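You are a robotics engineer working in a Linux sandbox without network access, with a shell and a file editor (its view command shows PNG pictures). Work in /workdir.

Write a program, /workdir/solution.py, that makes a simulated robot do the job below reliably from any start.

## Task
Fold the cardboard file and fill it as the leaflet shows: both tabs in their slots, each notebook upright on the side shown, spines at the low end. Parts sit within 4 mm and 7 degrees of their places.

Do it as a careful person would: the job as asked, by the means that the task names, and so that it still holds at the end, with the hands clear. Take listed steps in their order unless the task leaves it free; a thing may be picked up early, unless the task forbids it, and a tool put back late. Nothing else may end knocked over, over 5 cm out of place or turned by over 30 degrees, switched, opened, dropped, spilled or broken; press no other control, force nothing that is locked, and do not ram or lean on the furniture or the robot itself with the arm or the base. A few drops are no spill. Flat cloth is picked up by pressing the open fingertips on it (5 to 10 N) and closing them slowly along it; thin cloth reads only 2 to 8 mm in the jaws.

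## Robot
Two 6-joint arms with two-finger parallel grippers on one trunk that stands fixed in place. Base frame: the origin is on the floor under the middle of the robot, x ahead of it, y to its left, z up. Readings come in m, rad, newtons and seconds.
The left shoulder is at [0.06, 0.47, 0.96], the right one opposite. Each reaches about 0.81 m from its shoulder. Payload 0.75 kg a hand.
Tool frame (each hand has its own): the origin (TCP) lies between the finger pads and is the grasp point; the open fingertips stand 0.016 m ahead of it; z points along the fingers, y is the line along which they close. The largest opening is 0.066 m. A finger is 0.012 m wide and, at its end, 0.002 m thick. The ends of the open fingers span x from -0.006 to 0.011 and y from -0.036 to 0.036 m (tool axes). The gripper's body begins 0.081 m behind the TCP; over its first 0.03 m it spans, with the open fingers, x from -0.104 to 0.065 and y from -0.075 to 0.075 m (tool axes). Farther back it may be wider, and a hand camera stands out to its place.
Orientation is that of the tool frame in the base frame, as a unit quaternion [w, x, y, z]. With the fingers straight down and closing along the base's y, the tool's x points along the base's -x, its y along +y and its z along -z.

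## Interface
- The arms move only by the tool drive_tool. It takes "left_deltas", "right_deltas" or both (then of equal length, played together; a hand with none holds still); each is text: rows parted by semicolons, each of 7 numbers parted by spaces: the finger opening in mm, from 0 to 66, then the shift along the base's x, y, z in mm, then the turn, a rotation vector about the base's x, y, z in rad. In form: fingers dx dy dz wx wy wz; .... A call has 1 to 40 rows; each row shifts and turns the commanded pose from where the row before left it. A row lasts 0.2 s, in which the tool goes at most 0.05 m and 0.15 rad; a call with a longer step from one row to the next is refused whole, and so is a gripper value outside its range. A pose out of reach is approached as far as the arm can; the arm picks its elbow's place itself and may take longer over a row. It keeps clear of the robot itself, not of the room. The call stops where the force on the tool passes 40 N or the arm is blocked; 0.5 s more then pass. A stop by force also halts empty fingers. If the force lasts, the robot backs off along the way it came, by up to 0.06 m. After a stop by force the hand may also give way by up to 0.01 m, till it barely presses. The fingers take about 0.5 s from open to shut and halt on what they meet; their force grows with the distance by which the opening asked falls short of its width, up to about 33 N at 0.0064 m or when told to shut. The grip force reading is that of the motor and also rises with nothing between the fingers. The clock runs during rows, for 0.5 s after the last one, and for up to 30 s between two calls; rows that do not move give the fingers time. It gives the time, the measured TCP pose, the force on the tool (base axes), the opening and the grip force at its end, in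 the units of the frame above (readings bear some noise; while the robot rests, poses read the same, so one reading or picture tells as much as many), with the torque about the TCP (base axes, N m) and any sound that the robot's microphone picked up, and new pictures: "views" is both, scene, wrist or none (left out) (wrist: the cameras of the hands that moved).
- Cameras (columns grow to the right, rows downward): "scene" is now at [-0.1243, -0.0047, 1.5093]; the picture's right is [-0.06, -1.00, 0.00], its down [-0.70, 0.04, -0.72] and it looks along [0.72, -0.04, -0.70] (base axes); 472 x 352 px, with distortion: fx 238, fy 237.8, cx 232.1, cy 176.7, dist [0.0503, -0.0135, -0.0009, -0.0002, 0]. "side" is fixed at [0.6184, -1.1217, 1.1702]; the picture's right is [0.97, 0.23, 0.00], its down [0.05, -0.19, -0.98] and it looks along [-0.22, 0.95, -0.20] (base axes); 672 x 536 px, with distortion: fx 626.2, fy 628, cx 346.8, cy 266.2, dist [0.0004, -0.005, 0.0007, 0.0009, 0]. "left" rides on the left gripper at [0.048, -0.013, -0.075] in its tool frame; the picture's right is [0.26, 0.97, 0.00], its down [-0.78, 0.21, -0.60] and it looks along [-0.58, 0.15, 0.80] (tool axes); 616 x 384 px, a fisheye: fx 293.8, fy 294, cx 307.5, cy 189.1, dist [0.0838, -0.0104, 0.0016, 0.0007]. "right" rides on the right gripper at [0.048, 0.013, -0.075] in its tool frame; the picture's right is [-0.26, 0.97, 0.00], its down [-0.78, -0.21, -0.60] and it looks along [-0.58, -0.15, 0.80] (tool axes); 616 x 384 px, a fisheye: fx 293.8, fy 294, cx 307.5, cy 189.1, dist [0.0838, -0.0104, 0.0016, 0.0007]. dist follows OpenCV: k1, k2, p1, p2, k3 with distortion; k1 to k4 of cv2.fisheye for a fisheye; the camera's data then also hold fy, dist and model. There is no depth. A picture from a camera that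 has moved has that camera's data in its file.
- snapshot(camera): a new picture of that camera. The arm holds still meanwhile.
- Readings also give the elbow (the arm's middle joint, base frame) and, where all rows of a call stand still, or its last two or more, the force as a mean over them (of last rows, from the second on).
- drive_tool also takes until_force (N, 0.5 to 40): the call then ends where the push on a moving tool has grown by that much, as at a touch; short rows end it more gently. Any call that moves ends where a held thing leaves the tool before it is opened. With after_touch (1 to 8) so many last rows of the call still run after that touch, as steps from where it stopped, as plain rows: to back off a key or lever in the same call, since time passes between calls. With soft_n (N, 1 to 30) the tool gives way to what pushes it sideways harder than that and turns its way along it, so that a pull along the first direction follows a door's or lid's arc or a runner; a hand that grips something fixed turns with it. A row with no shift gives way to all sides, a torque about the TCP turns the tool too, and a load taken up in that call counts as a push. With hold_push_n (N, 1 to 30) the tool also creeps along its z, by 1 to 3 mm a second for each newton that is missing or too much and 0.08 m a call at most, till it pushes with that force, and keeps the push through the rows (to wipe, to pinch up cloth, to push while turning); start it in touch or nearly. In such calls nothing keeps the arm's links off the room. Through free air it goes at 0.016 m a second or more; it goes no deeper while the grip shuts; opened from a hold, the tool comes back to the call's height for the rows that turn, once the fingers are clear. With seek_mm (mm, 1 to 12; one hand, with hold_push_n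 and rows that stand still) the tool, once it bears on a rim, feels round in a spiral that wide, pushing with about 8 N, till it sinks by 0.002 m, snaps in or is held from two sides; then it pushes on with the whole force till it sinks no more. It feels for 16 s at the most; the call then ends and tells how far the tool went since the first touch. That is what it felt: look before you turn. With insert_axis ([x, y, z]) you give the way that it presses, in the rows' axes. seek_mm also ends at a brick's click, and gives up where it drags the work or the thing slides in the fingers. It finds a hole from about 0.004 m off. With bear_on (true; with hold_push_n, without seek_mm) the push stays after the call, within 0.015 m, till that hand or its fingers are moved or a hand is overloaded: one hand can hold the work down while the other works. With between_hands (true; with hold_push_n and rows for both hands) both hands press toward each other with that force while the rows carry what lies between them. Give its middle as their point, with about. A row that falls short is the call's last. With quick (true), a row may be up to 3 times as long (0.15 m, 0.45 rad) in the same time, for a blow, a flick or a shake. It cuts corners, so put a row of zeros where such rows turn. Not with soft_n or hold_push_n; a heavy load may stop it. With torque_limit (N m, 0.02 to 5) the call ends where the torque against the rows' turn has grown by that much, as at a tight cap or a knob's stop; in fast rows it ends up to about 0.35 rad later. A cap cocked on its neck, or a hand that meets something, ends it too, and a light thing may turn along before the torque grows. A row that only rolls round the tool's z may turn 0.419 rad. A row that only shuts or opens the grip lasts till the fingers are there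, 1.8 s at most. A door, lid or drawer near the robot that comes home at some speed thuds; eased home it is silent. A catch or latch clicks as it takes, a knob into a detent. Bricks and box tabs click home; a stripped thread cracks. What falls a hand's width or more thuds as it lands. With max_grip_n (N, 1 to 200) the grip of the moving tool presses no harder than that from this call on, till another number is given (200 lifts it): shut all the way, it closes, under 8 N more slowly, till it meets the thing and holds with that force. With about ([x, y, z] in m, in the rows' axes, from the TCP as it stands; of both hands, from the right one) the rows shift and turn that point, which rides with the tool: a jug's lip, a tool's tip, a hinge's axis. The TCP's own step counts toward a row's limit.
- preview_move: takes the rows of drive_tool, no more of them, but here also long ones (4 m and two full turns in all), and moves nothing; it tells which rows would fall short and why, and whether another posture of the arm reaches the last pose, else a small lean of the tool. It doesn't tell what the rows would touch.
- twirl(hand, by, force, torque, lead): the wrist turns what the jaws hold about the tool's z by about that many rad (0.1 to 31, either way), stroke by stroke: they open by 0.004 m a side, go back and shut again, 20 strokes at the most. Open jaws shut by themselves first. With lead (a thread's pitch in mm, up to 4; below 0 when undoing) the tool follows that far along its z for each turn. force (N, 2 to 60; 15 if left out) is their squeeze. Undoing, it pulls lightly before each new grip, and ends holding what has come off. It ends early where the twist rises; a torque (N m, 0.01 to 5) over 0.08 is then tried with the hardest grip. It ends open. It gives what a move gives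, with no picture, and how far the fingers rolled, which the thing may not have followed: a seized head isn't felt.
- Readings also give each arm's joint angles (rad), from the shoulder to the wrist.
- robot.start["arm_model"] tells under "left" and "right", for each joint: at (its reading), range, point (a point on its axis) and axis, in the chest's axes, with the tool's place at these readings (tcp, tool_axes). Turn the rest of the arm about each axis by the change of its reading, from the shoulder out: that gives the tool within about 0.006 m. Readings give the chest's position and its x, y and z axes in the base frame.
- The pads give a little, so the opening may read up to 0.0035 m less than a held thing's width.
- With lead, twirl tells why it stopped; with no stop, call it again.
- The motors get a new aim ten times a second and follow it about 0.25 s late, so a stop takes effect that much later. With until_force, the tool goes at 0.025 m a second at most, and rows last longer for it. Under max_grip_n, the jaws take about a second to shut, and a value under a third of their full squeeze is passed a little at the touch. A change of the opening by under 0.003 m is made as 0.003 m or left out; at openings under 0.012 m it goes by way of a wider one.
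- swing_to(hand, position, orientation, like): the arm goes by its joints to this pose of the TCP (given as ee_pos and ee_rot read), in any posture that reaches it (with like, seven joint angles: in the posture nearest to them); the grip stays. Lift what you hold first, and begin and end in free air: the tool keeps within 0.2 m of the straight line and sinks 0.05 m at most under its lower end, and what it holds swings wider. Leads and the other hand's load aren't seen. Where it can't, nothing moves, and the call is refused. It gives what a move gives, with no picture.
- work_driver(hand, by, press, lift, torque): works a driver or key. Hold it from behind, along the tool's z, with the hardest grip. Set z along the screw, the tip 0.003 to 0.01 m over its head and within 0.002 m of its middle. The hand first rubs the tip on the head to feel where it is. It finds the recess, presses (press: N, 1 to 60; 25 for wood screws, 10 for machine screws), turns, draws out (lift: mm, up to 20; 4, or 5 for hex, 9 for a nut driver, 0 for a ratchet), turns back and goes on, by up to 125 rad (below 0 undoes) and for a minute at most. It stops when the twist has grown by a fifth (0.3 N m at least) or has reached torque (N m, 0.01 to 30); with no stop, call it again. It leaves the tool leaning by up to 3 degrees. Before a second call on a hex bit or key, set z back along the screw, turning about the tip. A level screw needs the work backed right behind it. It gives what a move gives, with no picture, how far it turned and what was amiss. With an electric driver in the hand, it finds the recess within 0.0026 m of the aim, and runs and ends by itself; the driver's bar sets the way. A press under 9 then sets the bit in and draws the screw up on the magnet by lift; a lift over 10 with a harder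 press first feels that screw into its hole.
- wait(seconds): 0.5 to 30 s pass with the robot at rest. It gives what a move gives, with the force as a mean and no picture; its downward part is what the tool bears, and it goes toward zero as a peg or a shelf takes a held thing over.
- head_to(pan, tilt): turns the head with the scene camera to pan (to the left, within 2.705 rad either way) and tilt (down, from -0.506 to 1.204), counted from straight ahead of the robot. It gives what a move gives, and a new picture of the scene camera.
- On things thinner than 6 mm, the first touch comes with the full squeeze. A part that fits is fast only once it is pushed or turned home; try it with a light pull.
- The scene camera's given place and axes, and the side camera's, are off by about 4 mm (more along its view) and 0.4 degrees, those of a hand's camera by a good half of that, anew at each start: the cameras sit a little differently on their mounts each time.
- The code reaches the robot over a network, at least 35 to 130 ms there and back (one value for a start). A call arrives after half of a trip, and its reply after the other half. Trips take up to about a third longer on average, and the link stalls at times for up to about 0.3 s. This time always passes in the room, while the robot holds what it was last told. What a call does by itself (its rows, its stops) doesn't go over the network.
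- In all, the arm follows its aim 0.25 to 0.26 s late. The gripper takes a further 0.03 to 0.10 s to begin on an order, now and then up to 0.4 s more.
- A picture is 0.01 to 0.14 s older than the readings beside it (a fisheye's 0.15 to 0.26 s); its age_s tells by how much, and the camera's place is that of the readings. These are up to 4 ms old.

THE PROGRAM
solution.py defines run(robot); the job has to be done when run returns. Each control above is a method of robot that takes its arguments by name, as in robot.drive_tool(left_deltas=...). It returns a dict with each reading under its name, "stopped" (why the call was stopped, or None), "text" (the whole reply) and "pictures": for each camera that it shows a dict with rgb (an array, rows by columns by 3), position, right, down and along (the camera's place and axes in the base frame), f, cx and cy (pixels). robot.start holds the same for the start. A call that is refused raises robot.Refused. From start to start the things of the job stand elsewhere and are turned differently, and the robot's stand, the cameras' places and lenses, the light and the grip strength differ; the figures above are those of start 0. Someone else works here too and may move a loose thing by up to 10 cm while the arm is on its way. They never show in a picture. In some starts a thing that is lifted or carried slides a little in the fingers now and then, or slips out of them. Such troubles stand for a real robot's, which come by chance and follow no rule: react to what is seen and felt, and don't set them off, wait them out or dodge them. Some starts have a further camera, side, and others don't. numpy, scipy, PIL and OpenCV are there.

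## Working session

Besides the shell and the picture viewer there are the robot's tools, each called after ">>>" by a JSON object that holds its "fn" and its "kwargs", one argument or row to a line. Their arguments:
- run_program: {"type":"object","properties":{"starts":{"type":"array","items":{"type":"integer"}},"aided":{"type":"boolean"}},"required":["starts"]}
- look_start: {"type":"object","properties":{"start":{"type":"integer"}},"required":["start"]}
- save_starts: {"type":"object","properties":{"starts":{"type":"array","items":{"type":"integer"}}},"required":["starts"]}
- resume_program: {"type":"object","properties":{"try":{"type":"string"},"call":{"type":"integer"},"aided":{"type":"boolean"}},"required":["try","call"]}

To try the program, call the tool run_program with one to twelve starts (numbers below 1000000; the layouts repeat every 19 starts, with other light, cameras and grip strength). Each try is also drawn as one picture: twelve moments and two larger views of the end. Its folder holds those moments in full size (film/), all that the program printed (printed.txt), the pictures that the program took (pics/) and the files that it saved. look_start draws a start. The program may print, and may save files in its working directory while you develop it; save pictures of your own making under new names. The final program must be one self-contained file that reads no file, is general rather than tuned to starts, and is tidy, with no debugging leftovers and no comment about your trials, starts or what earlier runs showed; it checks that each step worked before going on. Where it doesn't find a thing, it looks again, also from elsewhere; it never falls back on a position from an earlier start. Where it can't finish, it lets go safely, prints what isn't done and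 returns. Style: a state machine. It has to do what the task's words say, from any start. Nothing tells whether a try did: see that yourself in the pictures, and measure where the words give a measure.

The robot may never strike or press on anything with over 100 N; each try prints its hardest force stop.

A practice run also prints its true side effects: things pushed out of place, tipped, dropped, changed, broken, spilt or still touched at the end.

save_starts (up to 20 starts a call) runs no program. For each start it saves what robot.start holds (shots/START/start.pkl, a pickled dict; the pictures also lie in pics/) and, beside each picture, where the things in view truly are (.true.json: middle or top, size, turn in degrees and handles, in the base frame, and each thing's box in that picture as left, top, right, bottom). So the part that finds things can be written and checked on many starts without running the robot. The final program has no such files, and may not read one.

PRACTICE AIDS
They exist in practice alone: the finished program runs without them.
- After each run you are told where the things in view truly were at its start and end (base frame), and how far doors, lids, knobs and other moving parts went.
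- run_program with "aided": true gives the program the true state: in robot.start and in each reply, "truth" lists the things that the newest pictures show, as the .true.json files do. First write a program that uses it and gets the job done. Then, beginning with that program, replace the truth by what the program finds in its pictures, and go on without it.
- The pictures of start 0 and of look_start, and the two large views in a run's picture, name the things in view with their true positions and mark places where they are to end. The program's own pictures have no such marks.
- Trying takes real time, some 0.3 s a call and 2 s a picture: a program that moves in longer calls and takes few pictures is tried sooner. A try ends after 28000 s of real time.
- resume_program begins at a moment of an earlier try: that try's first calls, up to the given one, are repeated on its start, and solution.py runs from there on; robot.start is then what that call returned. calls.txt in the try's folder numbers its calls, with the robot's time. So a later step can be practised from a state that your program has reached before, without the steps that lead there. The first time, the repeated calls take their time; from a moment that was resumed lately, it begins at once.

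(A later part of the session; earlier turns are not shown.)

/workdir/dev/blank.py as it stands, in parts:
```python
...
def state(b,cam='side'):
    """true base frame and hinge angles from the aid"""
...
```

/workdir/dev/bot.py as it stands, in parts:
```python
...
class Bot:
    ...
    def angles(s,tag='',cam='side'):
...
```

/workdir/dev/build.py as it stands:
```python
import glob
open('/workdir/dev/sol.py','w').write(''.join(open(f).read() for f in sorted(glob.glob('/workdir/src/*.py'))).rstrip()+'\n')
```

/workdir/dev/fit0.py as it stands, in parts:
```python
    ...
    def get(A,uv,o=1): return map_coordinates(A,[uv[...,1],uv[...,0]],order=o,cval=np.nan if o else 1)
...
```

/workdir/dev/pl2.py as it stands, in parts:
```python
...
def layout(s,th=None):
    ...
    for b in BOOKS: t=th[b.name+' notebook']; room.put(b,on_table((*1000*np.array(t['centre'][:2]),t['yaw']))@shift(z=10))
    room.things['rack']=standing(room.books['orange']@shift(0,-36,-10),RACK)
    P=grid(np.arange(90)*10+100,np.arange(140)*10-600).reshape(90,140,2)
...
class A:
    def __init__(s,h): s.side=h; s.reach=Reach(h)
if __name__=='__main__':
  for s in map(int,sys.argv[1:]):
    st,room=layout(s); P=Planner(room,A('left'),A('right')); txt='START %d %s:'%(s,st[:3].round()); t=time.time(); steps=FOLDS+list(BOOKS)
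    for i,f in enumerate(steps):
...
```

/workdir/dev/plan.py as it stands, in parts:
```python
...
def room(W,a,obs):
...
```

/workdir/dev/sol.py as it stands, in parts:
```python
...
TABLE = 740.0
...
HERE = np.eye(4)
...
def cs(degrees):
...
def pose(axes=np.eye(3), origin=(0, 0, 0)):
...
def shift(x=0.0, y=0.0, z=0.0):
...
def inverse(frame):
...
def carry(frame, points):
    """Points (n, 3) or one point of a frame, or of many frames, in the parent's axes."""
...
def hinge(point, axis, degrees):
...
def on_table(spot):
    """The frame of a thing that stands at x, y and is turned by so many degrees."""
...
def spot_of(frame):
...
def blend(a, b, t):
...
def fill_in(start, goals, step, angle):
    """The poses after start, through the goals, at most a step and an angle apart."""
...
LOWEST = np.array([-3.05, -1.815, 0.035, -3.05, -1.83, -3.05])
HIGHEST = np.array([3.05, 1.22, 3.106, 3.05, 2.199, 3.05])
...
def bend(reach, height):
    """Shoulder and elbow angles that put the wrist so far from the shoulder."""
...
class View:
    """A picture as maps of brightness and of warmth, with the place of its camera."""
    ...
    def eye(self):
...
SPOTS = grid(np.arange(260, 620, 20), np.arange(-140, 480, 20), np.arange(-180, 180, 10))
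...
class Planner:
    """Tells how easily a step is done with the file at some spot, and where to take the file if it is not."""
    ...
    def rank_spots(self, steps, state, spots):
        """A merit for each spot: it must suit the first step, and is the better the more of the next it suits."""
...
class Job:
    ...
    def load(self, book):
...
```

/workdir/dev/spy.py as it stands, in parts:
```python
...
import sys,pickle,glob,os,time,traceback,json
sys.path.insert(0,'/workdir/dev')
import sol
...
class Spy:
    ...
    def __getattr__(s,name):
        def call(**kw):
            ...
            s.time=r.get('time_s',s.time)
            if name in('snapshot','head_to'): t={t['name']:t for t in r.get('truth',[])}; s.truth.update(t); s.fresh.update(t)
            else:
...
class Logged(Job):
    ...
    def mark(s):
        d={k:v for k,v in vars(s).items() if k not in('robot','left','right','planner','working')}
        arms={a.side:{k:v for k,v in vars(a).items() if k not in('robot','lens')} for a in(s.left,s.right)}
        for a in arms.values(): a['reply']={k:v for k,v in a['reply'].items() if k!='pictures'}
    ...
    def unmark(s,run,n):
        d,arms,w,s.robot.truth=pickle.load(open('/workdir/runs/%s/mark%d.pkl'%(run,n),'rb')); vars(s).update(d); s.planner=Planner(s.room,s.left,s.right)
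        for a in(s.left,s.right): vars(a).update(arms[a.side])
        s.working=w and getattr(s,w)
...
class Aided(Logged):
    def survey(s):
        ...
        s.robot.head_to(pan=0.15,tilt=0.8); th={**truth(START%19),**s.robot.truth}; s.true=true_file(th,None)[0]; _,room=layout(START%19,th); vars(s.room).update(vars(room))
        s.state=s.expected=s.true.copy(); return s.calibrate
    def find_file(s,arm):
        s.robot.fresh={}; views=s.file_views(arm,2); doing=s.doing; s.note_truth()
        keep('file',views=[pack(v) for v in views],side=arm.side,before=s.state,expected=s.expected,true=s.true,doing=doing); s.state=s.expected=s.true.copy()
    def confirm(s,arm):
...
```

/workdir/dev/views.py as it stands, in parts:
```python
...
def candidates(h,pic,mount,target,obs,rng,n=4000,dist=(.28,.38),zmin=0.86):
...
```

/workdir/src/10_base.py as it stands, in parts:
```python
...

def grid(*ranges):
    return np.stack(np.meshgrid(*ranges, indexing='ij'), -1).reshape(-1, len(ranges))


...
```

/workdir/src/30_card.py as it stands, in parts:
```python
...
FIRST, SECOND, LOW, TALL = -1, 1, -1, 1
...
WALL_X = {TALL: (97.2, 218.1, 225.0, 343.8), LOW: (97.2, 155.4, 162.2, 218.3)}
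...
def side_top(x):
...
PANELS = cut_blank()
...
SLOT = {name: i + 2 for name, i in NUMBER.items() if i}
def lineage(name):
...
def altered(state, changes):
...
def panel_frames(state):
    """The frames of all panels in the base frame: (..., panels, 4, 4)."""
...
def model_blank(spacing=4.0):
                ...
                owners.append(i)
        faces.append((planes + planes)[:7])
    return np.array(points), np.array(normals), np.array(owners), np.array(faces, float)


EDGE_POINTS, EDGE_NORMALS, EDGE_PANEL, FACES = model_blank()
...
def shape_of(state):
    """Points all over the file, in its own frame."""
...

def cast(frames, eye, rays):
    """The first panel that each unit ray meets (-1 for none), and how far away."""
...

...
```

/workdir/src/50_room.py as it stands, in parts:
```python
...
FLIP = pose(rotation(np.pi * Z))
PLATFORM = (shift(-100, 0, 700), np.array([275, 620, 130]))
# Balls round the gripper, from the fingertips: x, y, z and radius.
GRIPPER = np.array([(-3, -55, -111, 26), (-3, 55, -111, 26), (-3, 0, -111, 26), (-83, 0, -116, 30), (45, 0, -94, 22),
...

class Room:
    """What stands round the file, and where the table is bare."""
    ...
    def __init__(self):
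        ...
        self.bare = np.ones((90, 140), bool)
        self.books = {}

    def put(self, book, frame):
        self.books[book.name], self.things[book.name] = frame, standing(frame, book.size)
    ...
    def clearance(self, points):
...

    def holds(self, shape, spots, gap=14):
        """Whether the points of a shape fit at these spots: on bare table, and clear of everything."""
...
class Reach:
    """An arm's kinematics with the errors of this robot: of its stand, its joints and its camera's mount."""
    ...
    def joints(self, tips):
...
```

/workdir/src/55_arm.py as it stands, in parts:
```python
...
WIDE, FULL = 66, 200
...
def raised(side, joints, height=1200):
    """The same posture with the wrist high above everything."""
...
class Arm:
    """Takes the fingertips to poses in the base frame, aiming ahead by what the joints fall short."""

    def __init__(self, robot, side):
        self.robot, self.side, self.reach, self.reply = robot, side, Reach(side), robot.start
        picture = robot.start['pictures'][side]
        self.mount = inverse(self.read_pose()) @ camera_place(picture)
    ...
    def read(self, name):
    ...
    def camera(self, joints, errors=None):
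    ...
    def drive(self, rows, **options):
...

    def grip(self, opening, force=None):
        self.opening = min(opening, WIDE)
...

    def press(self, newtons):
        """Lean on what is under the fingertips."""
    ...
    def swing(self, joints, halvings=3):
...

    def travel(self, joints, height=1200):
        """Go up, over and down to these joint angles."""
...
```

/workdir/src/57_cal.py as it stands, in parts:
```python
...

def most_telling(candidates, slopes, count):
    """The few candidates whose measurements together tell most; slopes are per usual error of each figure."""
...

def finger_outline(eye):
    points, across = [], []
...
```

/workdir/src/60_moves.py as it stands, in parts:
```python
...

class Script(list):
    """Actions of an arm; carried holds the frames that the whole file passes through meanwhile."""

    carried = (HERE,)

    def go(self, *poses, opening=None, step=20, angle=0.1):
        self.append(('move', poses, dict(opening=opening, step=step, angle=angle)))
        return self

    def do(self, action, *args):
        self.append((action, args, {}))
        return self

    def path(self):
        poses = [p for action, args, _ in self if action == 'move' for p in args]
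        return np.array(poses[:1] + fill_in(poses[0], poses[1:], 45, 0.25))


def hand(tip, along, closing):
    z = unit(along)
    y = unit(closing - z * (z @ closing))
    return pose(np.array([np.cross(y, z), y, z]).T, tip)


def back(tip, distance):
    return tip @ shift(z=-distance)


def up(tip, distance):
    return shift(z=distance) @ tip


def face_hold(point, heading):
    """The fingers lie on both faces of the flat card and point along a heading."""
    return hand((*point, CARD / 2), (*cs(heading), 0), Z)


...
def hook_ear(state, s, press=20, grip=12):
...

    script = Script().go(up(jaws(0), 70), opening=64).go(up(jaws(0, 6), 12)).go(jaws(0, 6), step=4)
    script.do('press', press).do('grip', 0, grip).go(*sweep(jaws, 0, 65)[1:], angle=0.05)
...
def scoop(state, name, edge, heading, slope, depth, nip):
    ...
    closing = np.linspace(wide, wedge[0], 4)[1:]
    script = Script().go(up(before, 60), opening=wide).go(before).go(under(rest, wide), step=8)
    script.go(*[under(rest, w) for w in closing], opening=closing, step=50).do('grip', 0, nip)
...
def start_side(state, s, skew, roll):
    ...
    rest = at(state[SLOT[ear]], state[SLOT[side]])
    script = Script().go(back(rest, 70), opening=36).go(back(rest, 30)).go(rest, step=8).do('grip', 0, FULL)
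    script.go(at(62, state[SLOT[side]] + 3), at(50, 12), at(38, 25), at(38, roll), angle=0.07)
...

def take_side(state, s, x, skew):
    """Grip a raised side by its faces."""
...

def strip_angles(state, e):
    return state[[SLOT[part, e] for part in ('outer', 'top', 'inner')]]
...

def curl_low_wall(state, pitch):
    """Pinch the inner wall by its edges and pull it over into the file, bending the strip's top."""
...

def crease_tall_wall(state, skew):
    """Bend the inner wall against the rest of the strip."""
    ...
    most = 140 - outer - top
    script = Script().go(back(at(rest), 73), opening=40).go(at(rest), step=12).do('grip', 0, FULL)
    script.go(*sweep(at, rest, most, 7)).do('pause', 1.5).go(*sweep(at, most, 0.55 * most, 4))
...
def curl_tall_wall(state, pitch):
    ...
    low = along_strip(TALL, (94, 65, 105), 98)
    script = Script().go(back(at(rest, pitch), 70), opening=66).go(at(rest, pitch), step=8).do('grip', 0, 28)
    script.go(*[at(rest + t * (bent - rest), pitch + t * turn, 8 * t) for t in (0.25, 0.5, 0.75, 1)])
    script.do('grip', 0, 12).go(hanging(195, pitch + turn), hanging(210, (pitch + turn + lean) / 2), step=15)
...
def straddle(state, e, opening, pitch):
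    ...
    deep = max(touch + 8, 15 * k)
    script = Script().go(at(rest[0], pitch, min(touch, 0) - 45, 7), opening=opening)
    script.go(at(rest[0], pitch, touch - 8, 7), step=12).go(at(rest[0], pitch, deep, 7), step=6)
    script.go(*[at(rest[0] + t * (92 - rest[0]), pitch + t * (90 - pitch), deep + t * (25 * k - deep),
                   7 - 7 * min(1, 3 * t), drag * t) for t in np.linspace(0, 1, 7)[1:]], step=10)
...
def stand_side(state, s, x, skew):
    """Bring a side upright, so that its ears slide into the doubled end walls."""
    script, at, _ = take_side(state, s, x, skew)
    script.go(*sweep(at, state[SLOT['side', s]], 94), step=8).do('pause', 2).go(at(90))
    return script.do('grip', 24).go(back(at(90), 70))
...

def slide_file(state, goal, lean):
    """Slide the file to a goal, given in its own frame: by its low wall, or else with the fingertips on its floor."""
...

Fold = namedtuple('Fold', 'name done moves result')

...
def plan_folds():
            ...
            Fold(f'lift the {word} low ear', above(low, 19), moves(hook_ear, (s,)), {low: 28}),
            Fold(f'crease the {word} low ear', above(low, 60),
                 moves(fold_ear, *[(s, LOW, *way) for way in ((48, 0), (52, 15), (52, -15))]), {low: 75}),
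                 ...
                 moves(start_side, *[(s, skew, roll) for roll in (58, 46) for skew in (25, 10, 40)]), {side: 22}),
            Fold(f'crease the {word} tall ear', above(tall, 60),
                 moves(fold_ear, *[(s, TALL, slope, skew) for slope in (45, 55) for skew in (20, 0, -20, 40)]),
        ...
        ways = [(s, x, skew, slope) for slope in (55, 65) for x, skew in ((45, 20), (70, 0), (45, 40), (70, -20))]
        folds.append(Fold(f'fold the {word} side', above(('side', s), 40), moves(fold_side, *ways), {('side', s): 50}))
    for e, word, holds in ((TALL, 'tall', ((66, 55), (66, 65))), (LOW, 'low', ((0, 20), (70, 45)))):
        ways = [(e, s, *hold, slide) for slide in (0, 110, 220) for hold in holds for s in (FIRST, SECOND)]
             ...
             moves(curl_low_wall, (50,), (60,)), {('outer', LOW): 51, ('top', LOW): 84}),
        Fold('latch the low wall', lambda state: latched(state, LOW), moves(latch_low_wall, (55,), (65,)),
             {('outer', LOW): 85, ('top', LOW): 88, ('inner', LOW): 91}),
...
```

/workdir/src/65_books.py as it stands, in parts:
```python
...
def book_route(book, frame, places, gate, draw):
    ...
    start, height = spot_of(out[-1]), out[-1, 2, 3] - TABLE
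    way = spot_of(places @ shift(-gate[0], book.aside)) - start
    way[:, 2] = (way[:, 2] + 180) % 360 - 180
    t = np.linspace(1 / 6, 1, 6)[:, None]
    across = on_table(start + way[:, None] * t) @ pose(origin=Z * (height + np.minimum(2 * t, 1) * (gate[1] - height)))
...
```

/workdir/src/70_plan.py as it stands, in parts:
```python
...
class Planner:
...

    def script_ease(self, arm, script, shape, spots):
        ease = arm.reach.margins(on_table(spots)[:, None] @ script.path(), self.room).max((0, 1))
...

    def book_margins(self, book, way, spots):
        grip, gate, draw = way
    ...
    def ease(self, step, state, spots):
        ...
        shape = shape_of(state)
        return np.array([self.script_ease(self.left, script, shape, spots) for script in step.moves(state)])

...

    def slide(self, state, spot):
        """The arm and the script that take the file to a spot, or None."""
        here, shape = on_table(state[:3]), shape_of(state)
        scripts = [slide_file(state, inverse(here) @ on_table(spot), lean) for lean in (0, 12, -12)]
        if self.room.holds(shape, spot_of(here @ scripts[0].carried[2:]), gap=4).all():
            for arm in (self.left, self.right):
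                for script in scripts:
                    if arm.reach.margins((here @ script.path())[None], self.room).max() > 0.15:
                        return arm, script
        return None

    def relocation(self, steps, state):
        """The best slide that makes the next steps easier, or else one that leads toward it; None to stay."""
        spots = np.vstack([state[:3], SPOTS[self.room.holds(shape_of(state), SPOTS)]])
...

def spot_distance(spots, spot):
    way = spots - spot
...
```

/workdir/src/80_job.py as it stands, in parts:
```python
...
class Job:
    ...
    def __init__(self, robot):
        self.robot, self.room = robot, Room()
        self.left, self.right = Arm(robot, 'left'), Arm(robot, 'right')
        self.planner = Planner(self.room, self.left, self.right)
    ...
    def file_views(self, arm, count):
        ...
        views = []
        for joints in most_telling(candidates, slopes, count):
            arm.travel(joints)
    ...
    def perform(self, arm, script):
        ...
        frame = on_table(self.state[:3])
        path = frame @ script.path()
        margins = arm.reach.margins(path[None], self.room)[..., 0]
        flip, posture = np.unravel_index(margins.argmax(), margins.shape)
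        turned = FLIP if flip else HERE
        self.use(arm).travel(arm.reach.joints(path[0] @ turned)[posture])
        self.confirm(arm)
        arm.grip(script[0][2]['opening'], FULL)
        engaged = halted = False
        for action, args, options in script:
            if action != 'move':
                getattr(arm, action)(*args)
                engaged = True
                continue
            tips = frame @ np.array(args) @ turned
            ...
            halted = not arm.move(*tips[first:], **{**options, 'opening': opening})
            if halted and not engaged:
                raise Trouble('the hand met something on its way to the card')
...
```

```bash
cd /workdir; cat > /tmp/ed.py <<'E'
import sys
def sub(f,old,new,count=1):
    p='/workdir/src/'+f if not f.startswith('/') else f; s=open(p).read()
    assert s.count(old)>=1,(f,old[:60]); assert count==0 or s.count(old)==count,(f,old[:60],s.count(old)); open(p,'w').write(s.replace(old,new))
def between(f,a,b,new):
    p='/workdir/src/'+f if not f.startswith('/') else f; s=open(p).read(); i=s.index(a); j=s.index(b,i+1) if b else len(s); open(p,'w').write(s[:i]+new+s[j:])
E
cp /tmp/ed.py dev/ed.py; cat > /tmp/e1.py <<'E'
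import sys; sys.path.insert(0,'/workdir/dev')
from ed import *
sub('30_card.py','faces.append((planes + planes)[:7])','faces.append((planes + planes[2:])[:7])')
sub('30_card.py','def cast(frames','''def card_distance(state, points):
    """How far points of the base frame are from each panel: (..., panels)."""
    planes = FACES @ inverse(panel_frames(state))
    out = np.maximum(np.tensordot(points, planes[..., :3], (-1, -1)) + planes[..., 3], 0)
    return np.hypot(out[..., :2].max(-1), out[..., 2:].max(-1))


def cast(frames''')
between('50_room.py','# Balls round','class Room','''# Balls round the gripper's body, its neck and its open fingers, from the fingertips: x, y, z and radius.
BODY = np.array([(-3, -55, -111, 26), (-3, 55, -111, 26), (-3, 0, -111, 26), (-83, 0, -116, 30), (45, 0, -94, 22),
                 (-3, 0, -156, 40), (-3, 0, -216, 45)], float)
GRIPPER = np.vstack([BODY, (0, 0, -61, 20)])
OPEN_HAND = np.vstack([GRIPPER, [(0, s * y, z, r) for s in (-1, 1) for y, z, r in ((35, -6, 8), (44, -45, 18))]])


''')
sub('50_room.py','''        self.books = {}
''','''        self.books = {}
        self.file_states = []
''')
sub('50_room.py','''    def holds(''','''    def distance(self, points):
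        """As clearance, but also from the table and from the file in any state that it may be in."""
        cards = [card_distance(state, points).min(-1) for state in self.file_states]
        return np.min([self.clearance(points), points[..., 2] - TABLE, *cards], 0)

    def holds(''')
sub('55_arm.py','''    def __init__(self, robot, side):
        self.robot, self.side, self.reach, self.reply = robot, side, Reach(side), robot.start
''','''    def __init__(self, robot, side, room):
        self.robot, self.side, self.room = robot, side, room
        self.reach, self.reply = Reach(side), robot.start
''')
between('55_arm.py','    def travel(',None,'''    def slack(self, stops):
        """By how much the hand keeps farther from everything than it should, swinging on through these joint angles."""
        way = np.vstack([np.linspace(a, b, 16) for a, b in zip([self.goal, *stops], stops)])
        balls = carry(np.array([self.reach.tip(joints) for joints in way]), OPEN_HAND[:, :3])
        gaps = (self.room.distance(balls) - OPEN_HAND[:, 3]).min(1)
        near_ends = [gaps[i] - 3 + 0.15 * np.linalg.norm(balls - balls[i], axis=-1).max(1) for i in (0, -1)]
        return (gaps - np.minimum(np.minimum(*near_ends), 55)).min()

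    def travel(self, joints):
        """Go to these joint angles by the shortest way that is clear."""
        rise, descend = raised(self.side, self.goal), raised(self.side, joints)
        both = self.reach.joints(shift(z=90) @ self.reach.tip(joints))
        over = np.clip(both[abs(both - joints).sum(1).argmin()], LOWEST + 0.05, HIGHEST - 0.05)
        routes = [[*leave, *arrive, joints] for leave in ([], [rise]) for arrive in ([], [over], [descend], [descend, over])]
        for stop in max(routes, key=lambda stops: min(self.slack(stops), 0) - 0.5 * len(stops)):
            self.swing(stop)

    def park(self):
        lean, elbow = bend(300, 340)
        for stop in (raised(self.side, self.goal, 1300), np.array([0, lean, elbow, 0, np.pi - 0.4 - lean - elbow, 0])):
            if abs(stop - self.goal).max() > 0.05:
                self.swing(stop)

    def look(self):
        """A picture of the hand's camera; the fingers must be wide open."""
        self.grip(WIDE, views='wrist')
        return View(self.reply['pictures'][self.side], self.camera(self.joints), self.lens.usable)
''')
between('55_arm.py','    def grip(','    def press','''    def grip(self, opening, force=None, **options):
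        self.opening = min(opening, WIDE)
        self.drive([f'{self.opening:.1f} 0 0 0 0 0 0'], **options, **({'max_grip_n': force} if force else {}))

''')
f='60_moves.py'
between(f,'class Script','def hand(','''class Script(list):
    """Actions of an arm that move one panel of the file, with all that hangs on it."""

    def __init__(self, state, panel):
        super().__init__()
        self.state, self.panel = state, panel
        self.carried = (HERE,)  # the frames that the whole file passes through

    def go(self, *poses, opening=None, step=20, angle=0.1):
        self.append(('move', poses, dict(opening=opening, step=step, angle=angle)))
        return self

    def do(self, action, *args):
        self.append((action, args, {}))
        return self

    def path(self, actions=None):
        poses = [p for action, args, _ in self[:actions] if action == 'move' for p in args]
        return np.array(poses[:1] + fill_in(poses[0], poses[1:], 45, 0.25))

    def card_gaps(self, path, panels):
        """How near the gripper's body comes to some panels, for both ways round."""
        balls = carry(shift(z=TABLE) @ np.array([path, path @ FLIP]), BODY[:, :3])
        gaps = card_distance(np.r_[0, 0, 0, self.state[3:]], balls) - BODY[:, 3:]
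        return gaps[..., panels].min((1, 2, 3), initial=np.inf)

    def margins(self, arm, spots):
        """How easily an arm plays this with the file at some spots: by flip, wrist posture and spot."""
        path, approach = self.path(), self.path([action == 'move' for action, _, _ in self].index(False))
        still = [self.panel not in ('floor', *lineage(name)) for name in PANELS]
        gaps = np.minimum(self.card_gaps(approach, slice(None)), self.card_gaps(path, still))
        margins = arm.reach.margins(on_table(spots)[:, None] @ path, arm.room)
        return np.minimum(margins, 0.13 + 0.015 * gaps[:, None, None])


''')
sub(f,"script = Script().go(up(jaws(0), 70), opening=64).go(up(jaws(0, 6), 12)).go(jaws(0, 6), step=4)","script = Script(state, ('ear', s, LOW)).go(up(jaws(0), 70), opening=64).go(up(jaws(0, 6), 12)).go(jaws(0, 6), step=4)")
sub(f,"Script().go(up(before, 60)","Script(state, name).go(up(before, 60)")
sub(f,"Script().go(back(rest, 70), opening=36).go(back(rest, 30))","Script(state, side).go(back(rest, 70), opening=36).go(back(rest, 30))")
between(f,'def take_side','def strip_angles','''def take_side(state, s, x, skew, panel='floor'):
    """Grip a raised side by its faces."""
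    at = at_angle(state, ('side', s), face_hold((x, s * (side_top(x) - 25)), (skew - 90) * s))
    rest = at(state[SLOT['side', s]])
    return Script(state, panel).go(back(rest, 72), opening=36).go(rest, step=12).do('grip', 0, FULL), at, rest


def fold_outer_wall(state, e, s, x, skew, slide):
    """Stand the file on its end: the table folds the strip that lies on it."""
    script, _, rest = take_side(state, s, x, skew * e)
    t = np.linspace(0, 1, 7)
    way = np.outer(t, -e * slide * X) + np.outer(np.minimum(6 * t, 2 + t) * 3, Z)
    script.carried = pose(origin=way) @ hinge((e * WALL_X[e][0], 0, 0), e * Y, (98 if e == TALL else 103) * t)
    tipped = script.carried @ rest
    script.go(*tipped).do('pause', 2.5).go(*tipped[::-1])
    return script.do('grip', 36).go(back(rest, 72))


''')
between(f,'def curl_low_wall','def crease_tall_wall','''def curl_low_wall(state, turn):
    """Pinch the inner wall by its edges, turn it over, and pull it down into the file, bending the strip's top."""
    rest, lean = strip_angles(state, LOW), 118
    pitch = np.clip(rest.sum(), 48, 140 - turn)

    def at(angles, pitch):
        return over_end(LOW, along_strip(LOW, angles, 35), pitch)

    turn = min(turn, 160 - rest.sum())
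    bent = rest + turn * np.array([0.4, 0.3, 0.3])
    script = Script(state, ('outer', LOW)).go(back(at(rest, pitch), 70), opening=66).go(at(rest, pitch), step=8)
    script.do('grip', 0, 24).go(*[at(rest + t * (bent - rest), pitch + t * turn) for t in (0.25, 0.5, 0.75, 1)])
    script.do('grip', 0, 12)
    script.go(*[at(bent + t * ((92, 62, 36) - bent), pitch + turn + t * (lean - pitch - turn)) for t in (0.33, 0.67, 1)], step=8)
    script.go(at((93, 88, 36), lean), at((93, 112, 36), lean), step=6).do('pause', 1.5).do('grip', 66)
    return script.go(at((92, 85, 36), lean), at((92, 35, 23), lean), up(back(at((92, 35, 23), lean), 40), 20))


''')
sub(f,"script = Script().go(back(at(rest), 73), opening=40).go(at(rest), step=12).do('grip', 0, FULL)","script = Script(state, name).go(back(at(rest), 73), opening=40).go(at(rest), step=12).do('grip', 0, FULL)")
sub(f,"script = Script().go(back(at(rest, pitch), 70), opening=66).go(at(rest, pitch), step=8).do('grip', 0, 28)\n    script.go(","script = Script(state, ('outer', TALL)).go(back(at(rest, pitch), 70), opening=66).go(at(rest, pitch), step=8)\n    script.do('grip', 0, 28).go(")
sub(f,"script = Script().go(at(rest[0], pitch, min(touch","script = Script(state, ('outer', e)).go(at(rest[0], pitch, min(touch")
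sub(f,"script, at, _ = take_side(state, s, x, skew)\n","script, at, _ = take_side(state, s, x, skew, ('side', s))\n")
between(f,'def slide_file','Fold = namedtuple','''def ways_to_slide(state, goal):
    """Scripts that slide the file to a goal, given in its own frame: by a flat strip's edges, a side or the low wall."""
    carried, scripts = blend(HERE, goal, np.linspace(0, 1, 7)), []

    def add(script, tip, opening, retreat):
        script.carried = carried
        script.go(*carried @ up(tip, 3), goal @ tip, step=18, angle=0.08).do('grip', opening).go(back(goal @ tip, retreat))
        scripts.append(script)

    for pitch in (90, 110, 70):
        for e, x in ((LOW, 188), (TALL, 245), (TALL, 315)):
            if abs(strip_angles(state, e)).max() < 6:
                tip = over_end(e, (x, 0.5), pitch)
                script = Script(state, 'floor').go(up(tip, 60), opening=WIDE).go(up(tip, 12)).go(tip, step=4)
                add(script.do('press', 4).do('grip', 0, 22).do('press', 0), tip, WIDE, 60)
    for s in (FIRST, SECOND):
        for x, skew in ((30, 0), (40, 35), (20, -35)) if state[SLOT['side', s]] > 33 else ():
            script, _, tip = take_side(state, s, x, skew)
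            add(script, tip, 30, 72)
    if latched(state, LOW):
        tip = hand((3.4 - WALL_X[LOW][0] - 40 * cs(state[SLOT['outer', LOW]])[0], 0, 30), -Z, X)
        add(Script(state, 'floor').go(up(tip, 100), opening=40).go(tip, step=12).do('grip', 0, FULL), tip, 40, 100)
    return scripts


''')
sub(f,"above(('side', s), 40), moves(fold_side","above(('side', s), 35), moves(fold_side")
sub(f,"above(low, 60)","above(low, 52)"); sub(f,"above(tall, 60)","above(tall, 52)")
between(f,"    for e, word, holds in","        Fold('latch the low",'''    for e, word, holds in ((TALL, 'tall', ((40, 45), (20, 35), (66, 55), (40, 55))), (LOW, 'low', ((0, 20), (-20, 10), (40, 30)))):
        ways = [(e, s, *hold, slide) for slide in (0, 110, 220) for hold in holds for s in (FIRST, SECOND)]
        folds.append(Fold(f'raise the {word} wall', above(('outer', e), 28), moves(fold_outer_wall, *ways),
                          {('outer', e): 45}))
    folds += [
        Fold('curl the low wall', lambda state: strip_angles(state, LOW).sum() > 115,
             moves(curl_low_wall, (88,), (72,)), {('outer', LOW): 51, ('top', LOW): 84}),
''')
f='70_plan.py'
between(f,'    def script_ease','    def book_margins','''    def script_ease(self, script, shape, spots):
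        ease = script.margins(self.left, spots).max((0, 1))
        if len(script.carried) > 1:
            swept = carry(np.array(script.carried[1:]), shape).reshape(-1, 3)
            fair = np.flatnonzero(ease > 0)
            ease[fair[self.room.clearance(carry(on_table(spots[fair]), swept)).min(1) < 6]] = 0
        return ease

''')
sub(f,"self.script_ease(self.left, script,","self.script_ease(script,")
between(f,'    def slide(','    def relocation','''    def slide(self, state, spot):
        """The arm and the script that take the file to a spot, or None."""
        here = on_table(state[:3])
        goal = inverse(here) @ on_table(spot)
        if self.room.holds(shape_of(state), spot_of(here @ blend(HERE, goal, np.linspace(0.25, 1, 7))), gap=4).all():
            scripts = ways_to_slide(state, goal)
            for arm in (self.left, self.right):
                for script in scripts:
                    if script.margins(arm, state[None, :3]).max() > 0.17:
                        return arm, script
        return None

''')
f='80_job.py'
sub(f,"Arm(robot, 'left'), Arm(robot, 'right')","Arm(robot, 'left', self.room), Arm(robot, 'right', self.room)")
sub(f,'''        path = frame @ script.path()
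        margins = arm.reach.margins(path[None], self.room)[..., 0]
''','''        margins = script.margins(arm, self.state[None, :3])[..., 0]
''')
sub(f,'''        self.use(arm).travel(arm.reach.joints(path[0] @ turned)[posture])
        self.confirm(arm)
''','''        self.use(arm).travel(arm.reach.joints(frame @ script.path()[0] @ turned)[posture])
        self.confirm(arm)
        self.room.file_states = [self.state, self.expected]
''')
sub(f,"for joints in most_telling(candidates, slopes, count):","for joints in most_telling(candidates, slopes, count, arm.goal):")
between('57_cal.py','def most_telling','def finger_outline','''def most_telling(candidates, slopes, count, start, effort=1.5):
    """A short tour of the candidates whose measurements together tell most; slopes are per usual error."""
    told = np.array([each_one.T @ each_one for each_one in map(slopes, candidates)])
    known, chosen, tour = np.eye(told.shape[-1]), [], [start]
    for _ in range(min(count, len(candidates))):
        far = abs(candidates[:, None] - [start, *candidates[chosen]]).max(-1).min(1)
        gain = np.linalg.slogdet(known + told)[1] - effort * far
        gain[chosen] = -np.inf
        chosen.append(gain.argmax())
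        known = known + told[chosen[-1]]
    while chosen:
        tour.append(candidates[chosen.pop(abs(candidates[chosen] - tour[-1]).max(1).argmin())])
    return tour[1:]


''')
sub('57_cal.py',"most_telling(candidates, slopes, count):","most_telling(candidates, slopes, count, arm.goal, effort=0):")
f='/workdir/dev/spy.py'
sub(f,"if k not in('robot','lens')}","if k not in('robot','lens','room')}")
sub(f,"for a in(s.left,s.right): vars(a).update(arms[a.side])","for a in(s.left,s.right): vars(a).update(arms[a.side]); a.room=s.room")
sub(f,"if name in('snapshot','head_to'):","if name in('snapshot','head_to') or kw.get('views'):")
sub(f,"s.state=s.expected=s.true.copy(); return s.calibrate","s.state=s.expected=s.true.copy(); s.room.file_states=[s.state]; return s.calibrate")
sub(f,"doing=doing); s.state=s.expected=s.true.copy()","doing=doing); s.state=s.expected=s.true.copy(); s.room.file_states=[s.state]")
f='/workdir/dev/pl2.py'
sub(f,"def __init__(s,h): s.side=h; s.reach=Reach(h)","def __init__(s,h,room): s.side=h; s.reach=Reach(h); s.room=room")
sub(f,"A('left'),A('right')","A('left',room),A('right',room)")
E
python3 /tmp/e1.py && python3 dev/build.py && cat > dev/gap1.py <<'E'
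from cal1 import *
st=np.zeros(15)
for i,f in enumerate(FOLDS):
    txt=''
    for m in f.moves(st)[:8]:
        path,app=m.path(),m.path([a=='move' for a,_,_ in m].index(False)); still=[m.panel not in('floor',*lineage(n)) for n in PANELS]
        txt+=' | %.0f,%.0f'%tuple(np.minimum(m.card_gaps(app,slice(None)),m.card_gaps(path,still)))
    print(i,f.name,txt); st=altered(st,f.result)
E
python3 dev/gap1.py; (python3 dev/pl2.py 0 12 14 > dev/p1.txt 2>&1 & python3 dev/pl2.py 1 16 17 > dev/p2.txt 2>&1; wait); cat dev/p1.txt dev/p2.txt
```

```text
0 lift the first low ear  | 58,58
1 crease the first low ear  | 20,20 | 17,18 | 18,17
2 lift the first side  | 33,19 | 9,4 | 49,46 | 41,31 | 20,11 | 49,46
3 crease the first tall ear  | 15,15 | 15,15 | 1,12 | 20,21 | 15,15 | 15,15 | 8,12 | 20,21
4 lift the second low ear  | 55,53
5 crease the second low ear  | 20,20 | 18,17 | 17,18
6 lift the second side  | 19,33 | 4,9 | 46,49 | 31,41 | 11,20 | 46,49
7 crease the second tall ear  | 15,15 | 15,15 | 12,1 | 21,20 | 15,15 | 15,15 | 12,5 | 21,20
8 fold the first side  | 34,43 | 43,35 | 15,14 | 40,26 | 32,42 | 42,27 | 12,10 | 32,19
9 fold the second side  | 43,34 | 35,43 | 14,15 | 26,40 | 42,32 | 27,42 | 10,12 | 19,32
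10 raise the tall wall  | 25,22 | 22,25 | 37,40 | 40,37 | 7,-3 | -3,7 | 10,0 | 0,10
11 raise the low wall  | 1,2 | 2,1 | 12,10 | 10,12 | 29,10 | 10,29 | 1,2 | 2,1
12 curl the low wall  | 35,38 | 35,38
13 latch the low wall  | -1,-1 | -1,-1
14 crease the tall wall  | 31,27 | 27,31 | 45,44 | 44,45 | 9,5 | 5,9
15 curl the tall wall  | 23,10 | 23,10 | 15,10
16 latch the tall wall  | 15,15 | 15,15 | 15,15
17 stand the first side  | 39,35 | 47,46 | 24,6 | 25,15 | 9,-5 | 37,38 | 46,57 | 34,25
18 stand the second side  | 35,39 | 46,47 | 6,24 | 15,25 | -5,9 | 38,37 | 57,46 | 25,34
START 0 [372. 171. -71.]: 0:0 1:2 >l[440 140 -70] 2:5 >l[320 280 -70] 3:5 4:0 5:0 >l[320 240 -80] 6:0 7:6 >l[380 140 -40] 8:0 9:4 10:17 11:9 >l[ 320  240 -100] 12:0 13:0(0.11!) 14:0 15:2 16:0 >l[360 180 -50] 17:0 18:0 >l[440 140  70] 19:10 20:21 104s
START 12 [ 368.  283. -107.]: 0:0 1:0 2:0 3:5 4:0 5:0 6:0 7:1 >l[380 240 -50] 8:1 9:0 10:17 11:15 >l[ 360  280 -110] 12:0 13:0(0.11!) 14:0 15:0 16:0 >l[400 280 -70] 17:0 18:1 >l[320   0  40] 19:2 20:6 99s
START 14 [361. 247. -67.]: 0:0 >l[380 180 -90] 1:0 >l[400 200 -50] >l[460 140 -10] 2:0 >l[320 240 -70] 3:5 4:0 5:0 >l[320 220 -80] 6:0 >l[340 320 -50] 7:6 8:7 >l[300 160 -70] 9:0 10:17 11:15 >l[300 320 -90] 12:0 13:0(0.11!) 14:0 15:0 16:0 >l[ 340  320 -160] 17:0 18:0 >l[260 140 100] 19:11 20:12 124s
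START 1 [350. 130. -70.]: 0:0 >l[360 140 -80] 1:2 >l[460 100 -70] 2:5 >l[320 220 -80] 3:5 4:0 >r[320 120 -60] 5:1 6:3 >r[320 240 -80] 7:6 >l[380 160 -40] 8:0 >l[420  40 -10] 9:4 10:19 11:9 >l[340  60 -80] 12:0 >l[ 320  200 -110] 13:1(0.11!) 14:0 15:2 16:0 >l[ 360  220 -170] 17:0 18:2 >l[280  80 120] 19:12 20:13 113s
START 16 [359. 267. -39.]: 0:0(0.12!) 1:1(-0.89!) 2:2(-0.93!) >l[320 300 -70] 3:1 4:0 >l[340 160 -70] 5:0 6:0 >l[320 260 -80] 7:6 >l[340 280 -50] 8:7 >l[300 160 -70] 9:0 10:17 11:15 >l[300 320 -90] 12:0 13:1(0.11!) 14:0 15:0 16:0 >l[ 340  320 -160] 17:0 18:0 >l[260 140 100] 19:10 20:13 108s
START 17 [476. 315. -85.]: 0:0 1:0 2:4 3:0 4:0 5:0 6:4 >l[400 420 -60] 7:6 8:3 9:2 10:17 11:9 12:0 >l[380 420 -90] 13:0(0.11!) 14:0 15:0 16:0 >l[400 420 -70] 17:0 18:1 >l[380  40  30] 19:10 20:12 64s
```

```bash
cd /workdir; cat > /tmp/e2.py <<'E'
import sys; sys.path.insert(0,'/workdir/dev')
from ed import *
f='60_moves.py'
sub(f,"""        self.carried = (HERE,)  # the frames that the whole file passes through
""","""        self.carried = (HERE,)  # the frames that the whole file passes through
        self.approach = None    # how many actions bring the hand to the card
""")
sub(f,"""    def do(self, action, *args):
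        self.append(""","""    def engage(self):
        self.approach = self.approach or len(self)
        return self

    def do(self, action, *args):
        self.engage().append(""")
sub(f,"self.path([action == 'move' for action, _, _ in self].index(False))","self.path(self.approach)")
sub(f,".go(at(rest[0], pitch, deep, 7), step=6)\n",".engage().go(at(rest[0], pitch, deep, 7), step=6)\n")
f='80_job.py'
sub(f,"        engaged = halted = False\n        for action, args, options in script:","        halted = False\n        for i, (action, args, options) in enumerate(script):")
sub(f,"                engaged = True\n","")
sub(f,"if halted and not engaged:","if halted and i < script.approach:")
E
python3 /tmp/e2.py; python3 dev/build.py; sed -i "s/m.path(\[a=='move' for a,_,_ in m\].index(False))/m.path(m.approach)/" dev/gap1.py; python3 dev/gap1.py | sed -n '14p;17p'; cat > /tmp/t.py <<'E'
import sys; sys.path.insert(0,'/workdir/dev')
from pl2 import *
st,room=layout(16); P=Planner(room,A('left',room),A('right',room))
print({k:v[0][:3,3].round() for k,v in room.things.items()})
print(room.holds(shape_of(st),st[None,:3],4), room.clearance(carry(on_table(st[:3]),shape_of(st))).min())
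for arm in (P.left,P.right): print([round(s.margins(arm,st[None,:3]).max(),2) for s in ways_to_slide(st,HERE)])
spots=SPOTS[room.holds(shape_of(st),SPOTS)]; m=P.rank_spots(FOLDS[:4],st,spots); o=np.argsort(-m); print(len(spots),spots[o[:8]],m[o[:8]])
E
python3 /tmp/t.py
```

```text
13 latch the low wall  | 29,29 | 29,29
16 latch the tall wall  | 15,15 | 15,15 | 15,15
{'platform': array([-100.,    0.,  700.]), 'leaflet': array([584., 374., 873.]), 'orange': array([581., -50., 842.]), 'green': array([645., -84., 855.]), 'rack': array([613., -67., 775.])}
[False] 0.16515930450609062
[np.float64(-0.25), np.float64(-0.17), np.float64(-0.25), np.float64(0.16), np.float64(0.4), np.float64(0.01), np.float64(-1.0), np.float64(-0.25), np.float64(-0.25)]
[np.float64(-0.25), np.float64(-0.25), np.float64(-0.25), np.float64(-0.25), np.float64(-0.25), np.float64(-0.25), np.float64(-0.25), np.float64(-0.25), np.float64(-0.25)]
185 [[380 180 -90]
 [420 140 -90]
 [400 160 -90]
 [340 280 -80]
 [420 180 -80]
 [420 160 -80]
 [360 200 -90]
 [420 120 -80]] [2.28 2.14 2.13 2.13 2.1  2.1  2.1  2.1 ]
```

View /workdir/shots/16/pics/000_scene.png

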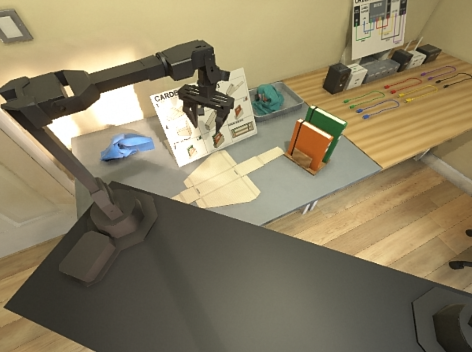

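```bash
cd /workdir; cat >> /tmp/t.py <<'E'
here=on_table(st[:3]); sh=shape_of(st)
for i in o[:8]:
    goal=inverse(here)@on_table(spots[i]); sp=spot_of(here@blend(HERE,goal,np.linspace(0,1,9)))
    print(spots[i],room.clearance(carry(on_table(sp),sh)).min(1).round(),room.holds(sh,sp,-99).astype(int),[float(round(s.margins(P.left,st[None,:3]).max(),2)) for s in ways_to_slide(st,goal)][3:6])
E
python3 /tmp/t.py | tail -8; python3 - <<'E'
import json
for t in json.load(open('/workdir/shots/16/pics/000_scene.true.json')):
    if not t['name'].startswith('cardboard file '): print({k:v for k,v in t.items() if k!='box'})
E
```

```text
[380 180 -90] [ 0. -2. -2. -2. -1. 15. 43. 32. 24.] [1 1 1 1 1 1 1 1 1] [0.16, 0.29, -0.25]
[420 140 -90] [ 0. -2. -2. -2. -2. -1. 26. 37. 28.] [1 1 1 1 1 1 1 1 1] [0.16, -0.25, -0.25]
[400 160 -90] [ 0. -2. -2. -2. -2.  7. 35. 35. 26.] [1 1 1 1 1 1 1 1 1] [0.16, 0.13, -0.25]
[340 280 -80] [ 0. -2. -2.  9. 25. 32. 27. 23. 20.] [1 1 1 1 1 1 1 1 1] [0.16, 0.4, 0.01]
[420 180 -80] [ 0. -2. -2. -2. -2. -2. -2.  2. 23.] [1 1 1 1 1 1 1 1 1] [0.16, 0.04, -0.25]
[420 160 -80] [ 0. -2. -2. -2. -2. -2. -2. 11. 24.] [1 1 1 1 1 1 1 1 1] [0.16, -0.25, -0.25]
[360 200 -90] [ 0. -2. -2. -2. 13. 31. 48. 30. 21.] [1 1 1 1 1 1 1 1 1] [0.16, 0.38, -0.16]
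[420 120 -80] [ 0. -2. -2. -2. -2. -2. -2. 14. 15.] [1 1 1 1 1 1 1 1 1] [0.16, -0.25, -0.25]Traceback (most recent call last):
  File "<stdin>", line 3, in <module>
TypeError: string indices must be integers, not 'str'
```

```bash
cd /workdir; cat > /tmp/e3.py <<'E'
import sys; sys.path.insert(0,'/workdir/dev')
from ed import *
f='60_moves.py'
sub(f,"def ways_to_slide(state, goal):","def ways_to_slide(state, carried):")
sub(f,'''slide the file to a goal, given in its own frame: by a flat strip's edges, a side or the low wall."""
    carried, scripts = blend(HERE, goal, np.linspace(0, 1, 7)), []''','''slide the file through some frames: by a flat strip's edges, by a side or by the low wall."""
    goal, scripts = carried[-1], []''')
f='70_plan.py'
between(f,'    def slide(','    def relocation','''    def slide(self, state, spot):
        """The arm and the script that take the file to a spot, or None. It may turn early or late on the way."""
        here, shape = on_table(state[:3]), shape_of(state)
        gap = min(4, self.room.clearance(carry(here, shape)).min() - 1)
        for powers in ((1, 1, 1), (0.5, 0.5, 2), (2, 2, 0.5)):
            route = state[:3] + spot_way(state[:3], spot) * np.linspace(0, 1, 8)[:, None] ** powers
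            if self.room.holds(shape, route[1:], gap).all():
                scripts = ways_to_slide(state, inverse(here) @ on_table(route))
                for arm in (self.left, self.right):
                    for script in scripts:
                        if script.margins(arm, state[None, :3]).max() > 0.17:
                            return arm, script
        return None

''')
between(f,'def spot_distance',None,'')
sub('10_base.py','def grid(','''def spot_way(start, goals):
    way = goals - start
    way[..., 2] = (way[..., 2] + 180) % 360 - 180
    return way


def spot_distance(start, goals):
    return np.linalg.norm(spot_way(start, goals) * (1, 1, 2), axis=-1)


def grid(''')
sub('65_books.py','''    way = spot_of(places @ shift(-gate[0], book.aside)) - start
    way[:, 2] = (way[:, 2] + 180) % 360 - 180
''','''    way = spot_way(start, spot_of(places @ shift(-gate[0], book.aside)))
''')
sub('/workdir/dev/pl2.py',"standing(room.books['orange']@shift(0,-36,-10),RACK)","(room.books['orange']@shift(0,-36,-10),RACK*(.5,.5,1))")
E
python3 /tmp/e3.py; python3 dev/build.py; python3 dev/pl2.py 16 > dev/p1.txt 2>&1 & python3 dev/pl2.py 9 > dev/p2.txt 2>&1; wait; cat dev/p1.txt dev/p2.txt
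```

```text
START 16 [359. 267. -39.]: >l[380 180 -90] 0:0 1:0 >l[400  80 -70] >l[340 280 -80] >l[400  80 -70] 2:4(0.08!) >l[340 240 -90] 3:5 4:0 >l[340 160 -70] 5:0 6:0 >l[320 260 -80] 7:6 >l[340 280 -50] 8:7 >l[300 160 -70] 9:0 10:17 11:15 >l[300 280 -90] 12:0 13:1 14:0 15:0 16:0 >l[360 180 -50] 17:0 18:0 >l[320  60  30] 19:5 20:13 102s
START 9 [349. 270. -73.]: 0:0 1:2 >l[420 180 -90] 2:4 >l[320 280 -70] 3:5 4:0 5:0 6:4 7:6 >l[420 160 -10] 8:6 9:4 10:17 11:15 >l[320 300  70] 12:0 13:0 14:3 15:0 16:0 17:0 >l[400  80  70] 18:0 19:12 20:12 36s
```

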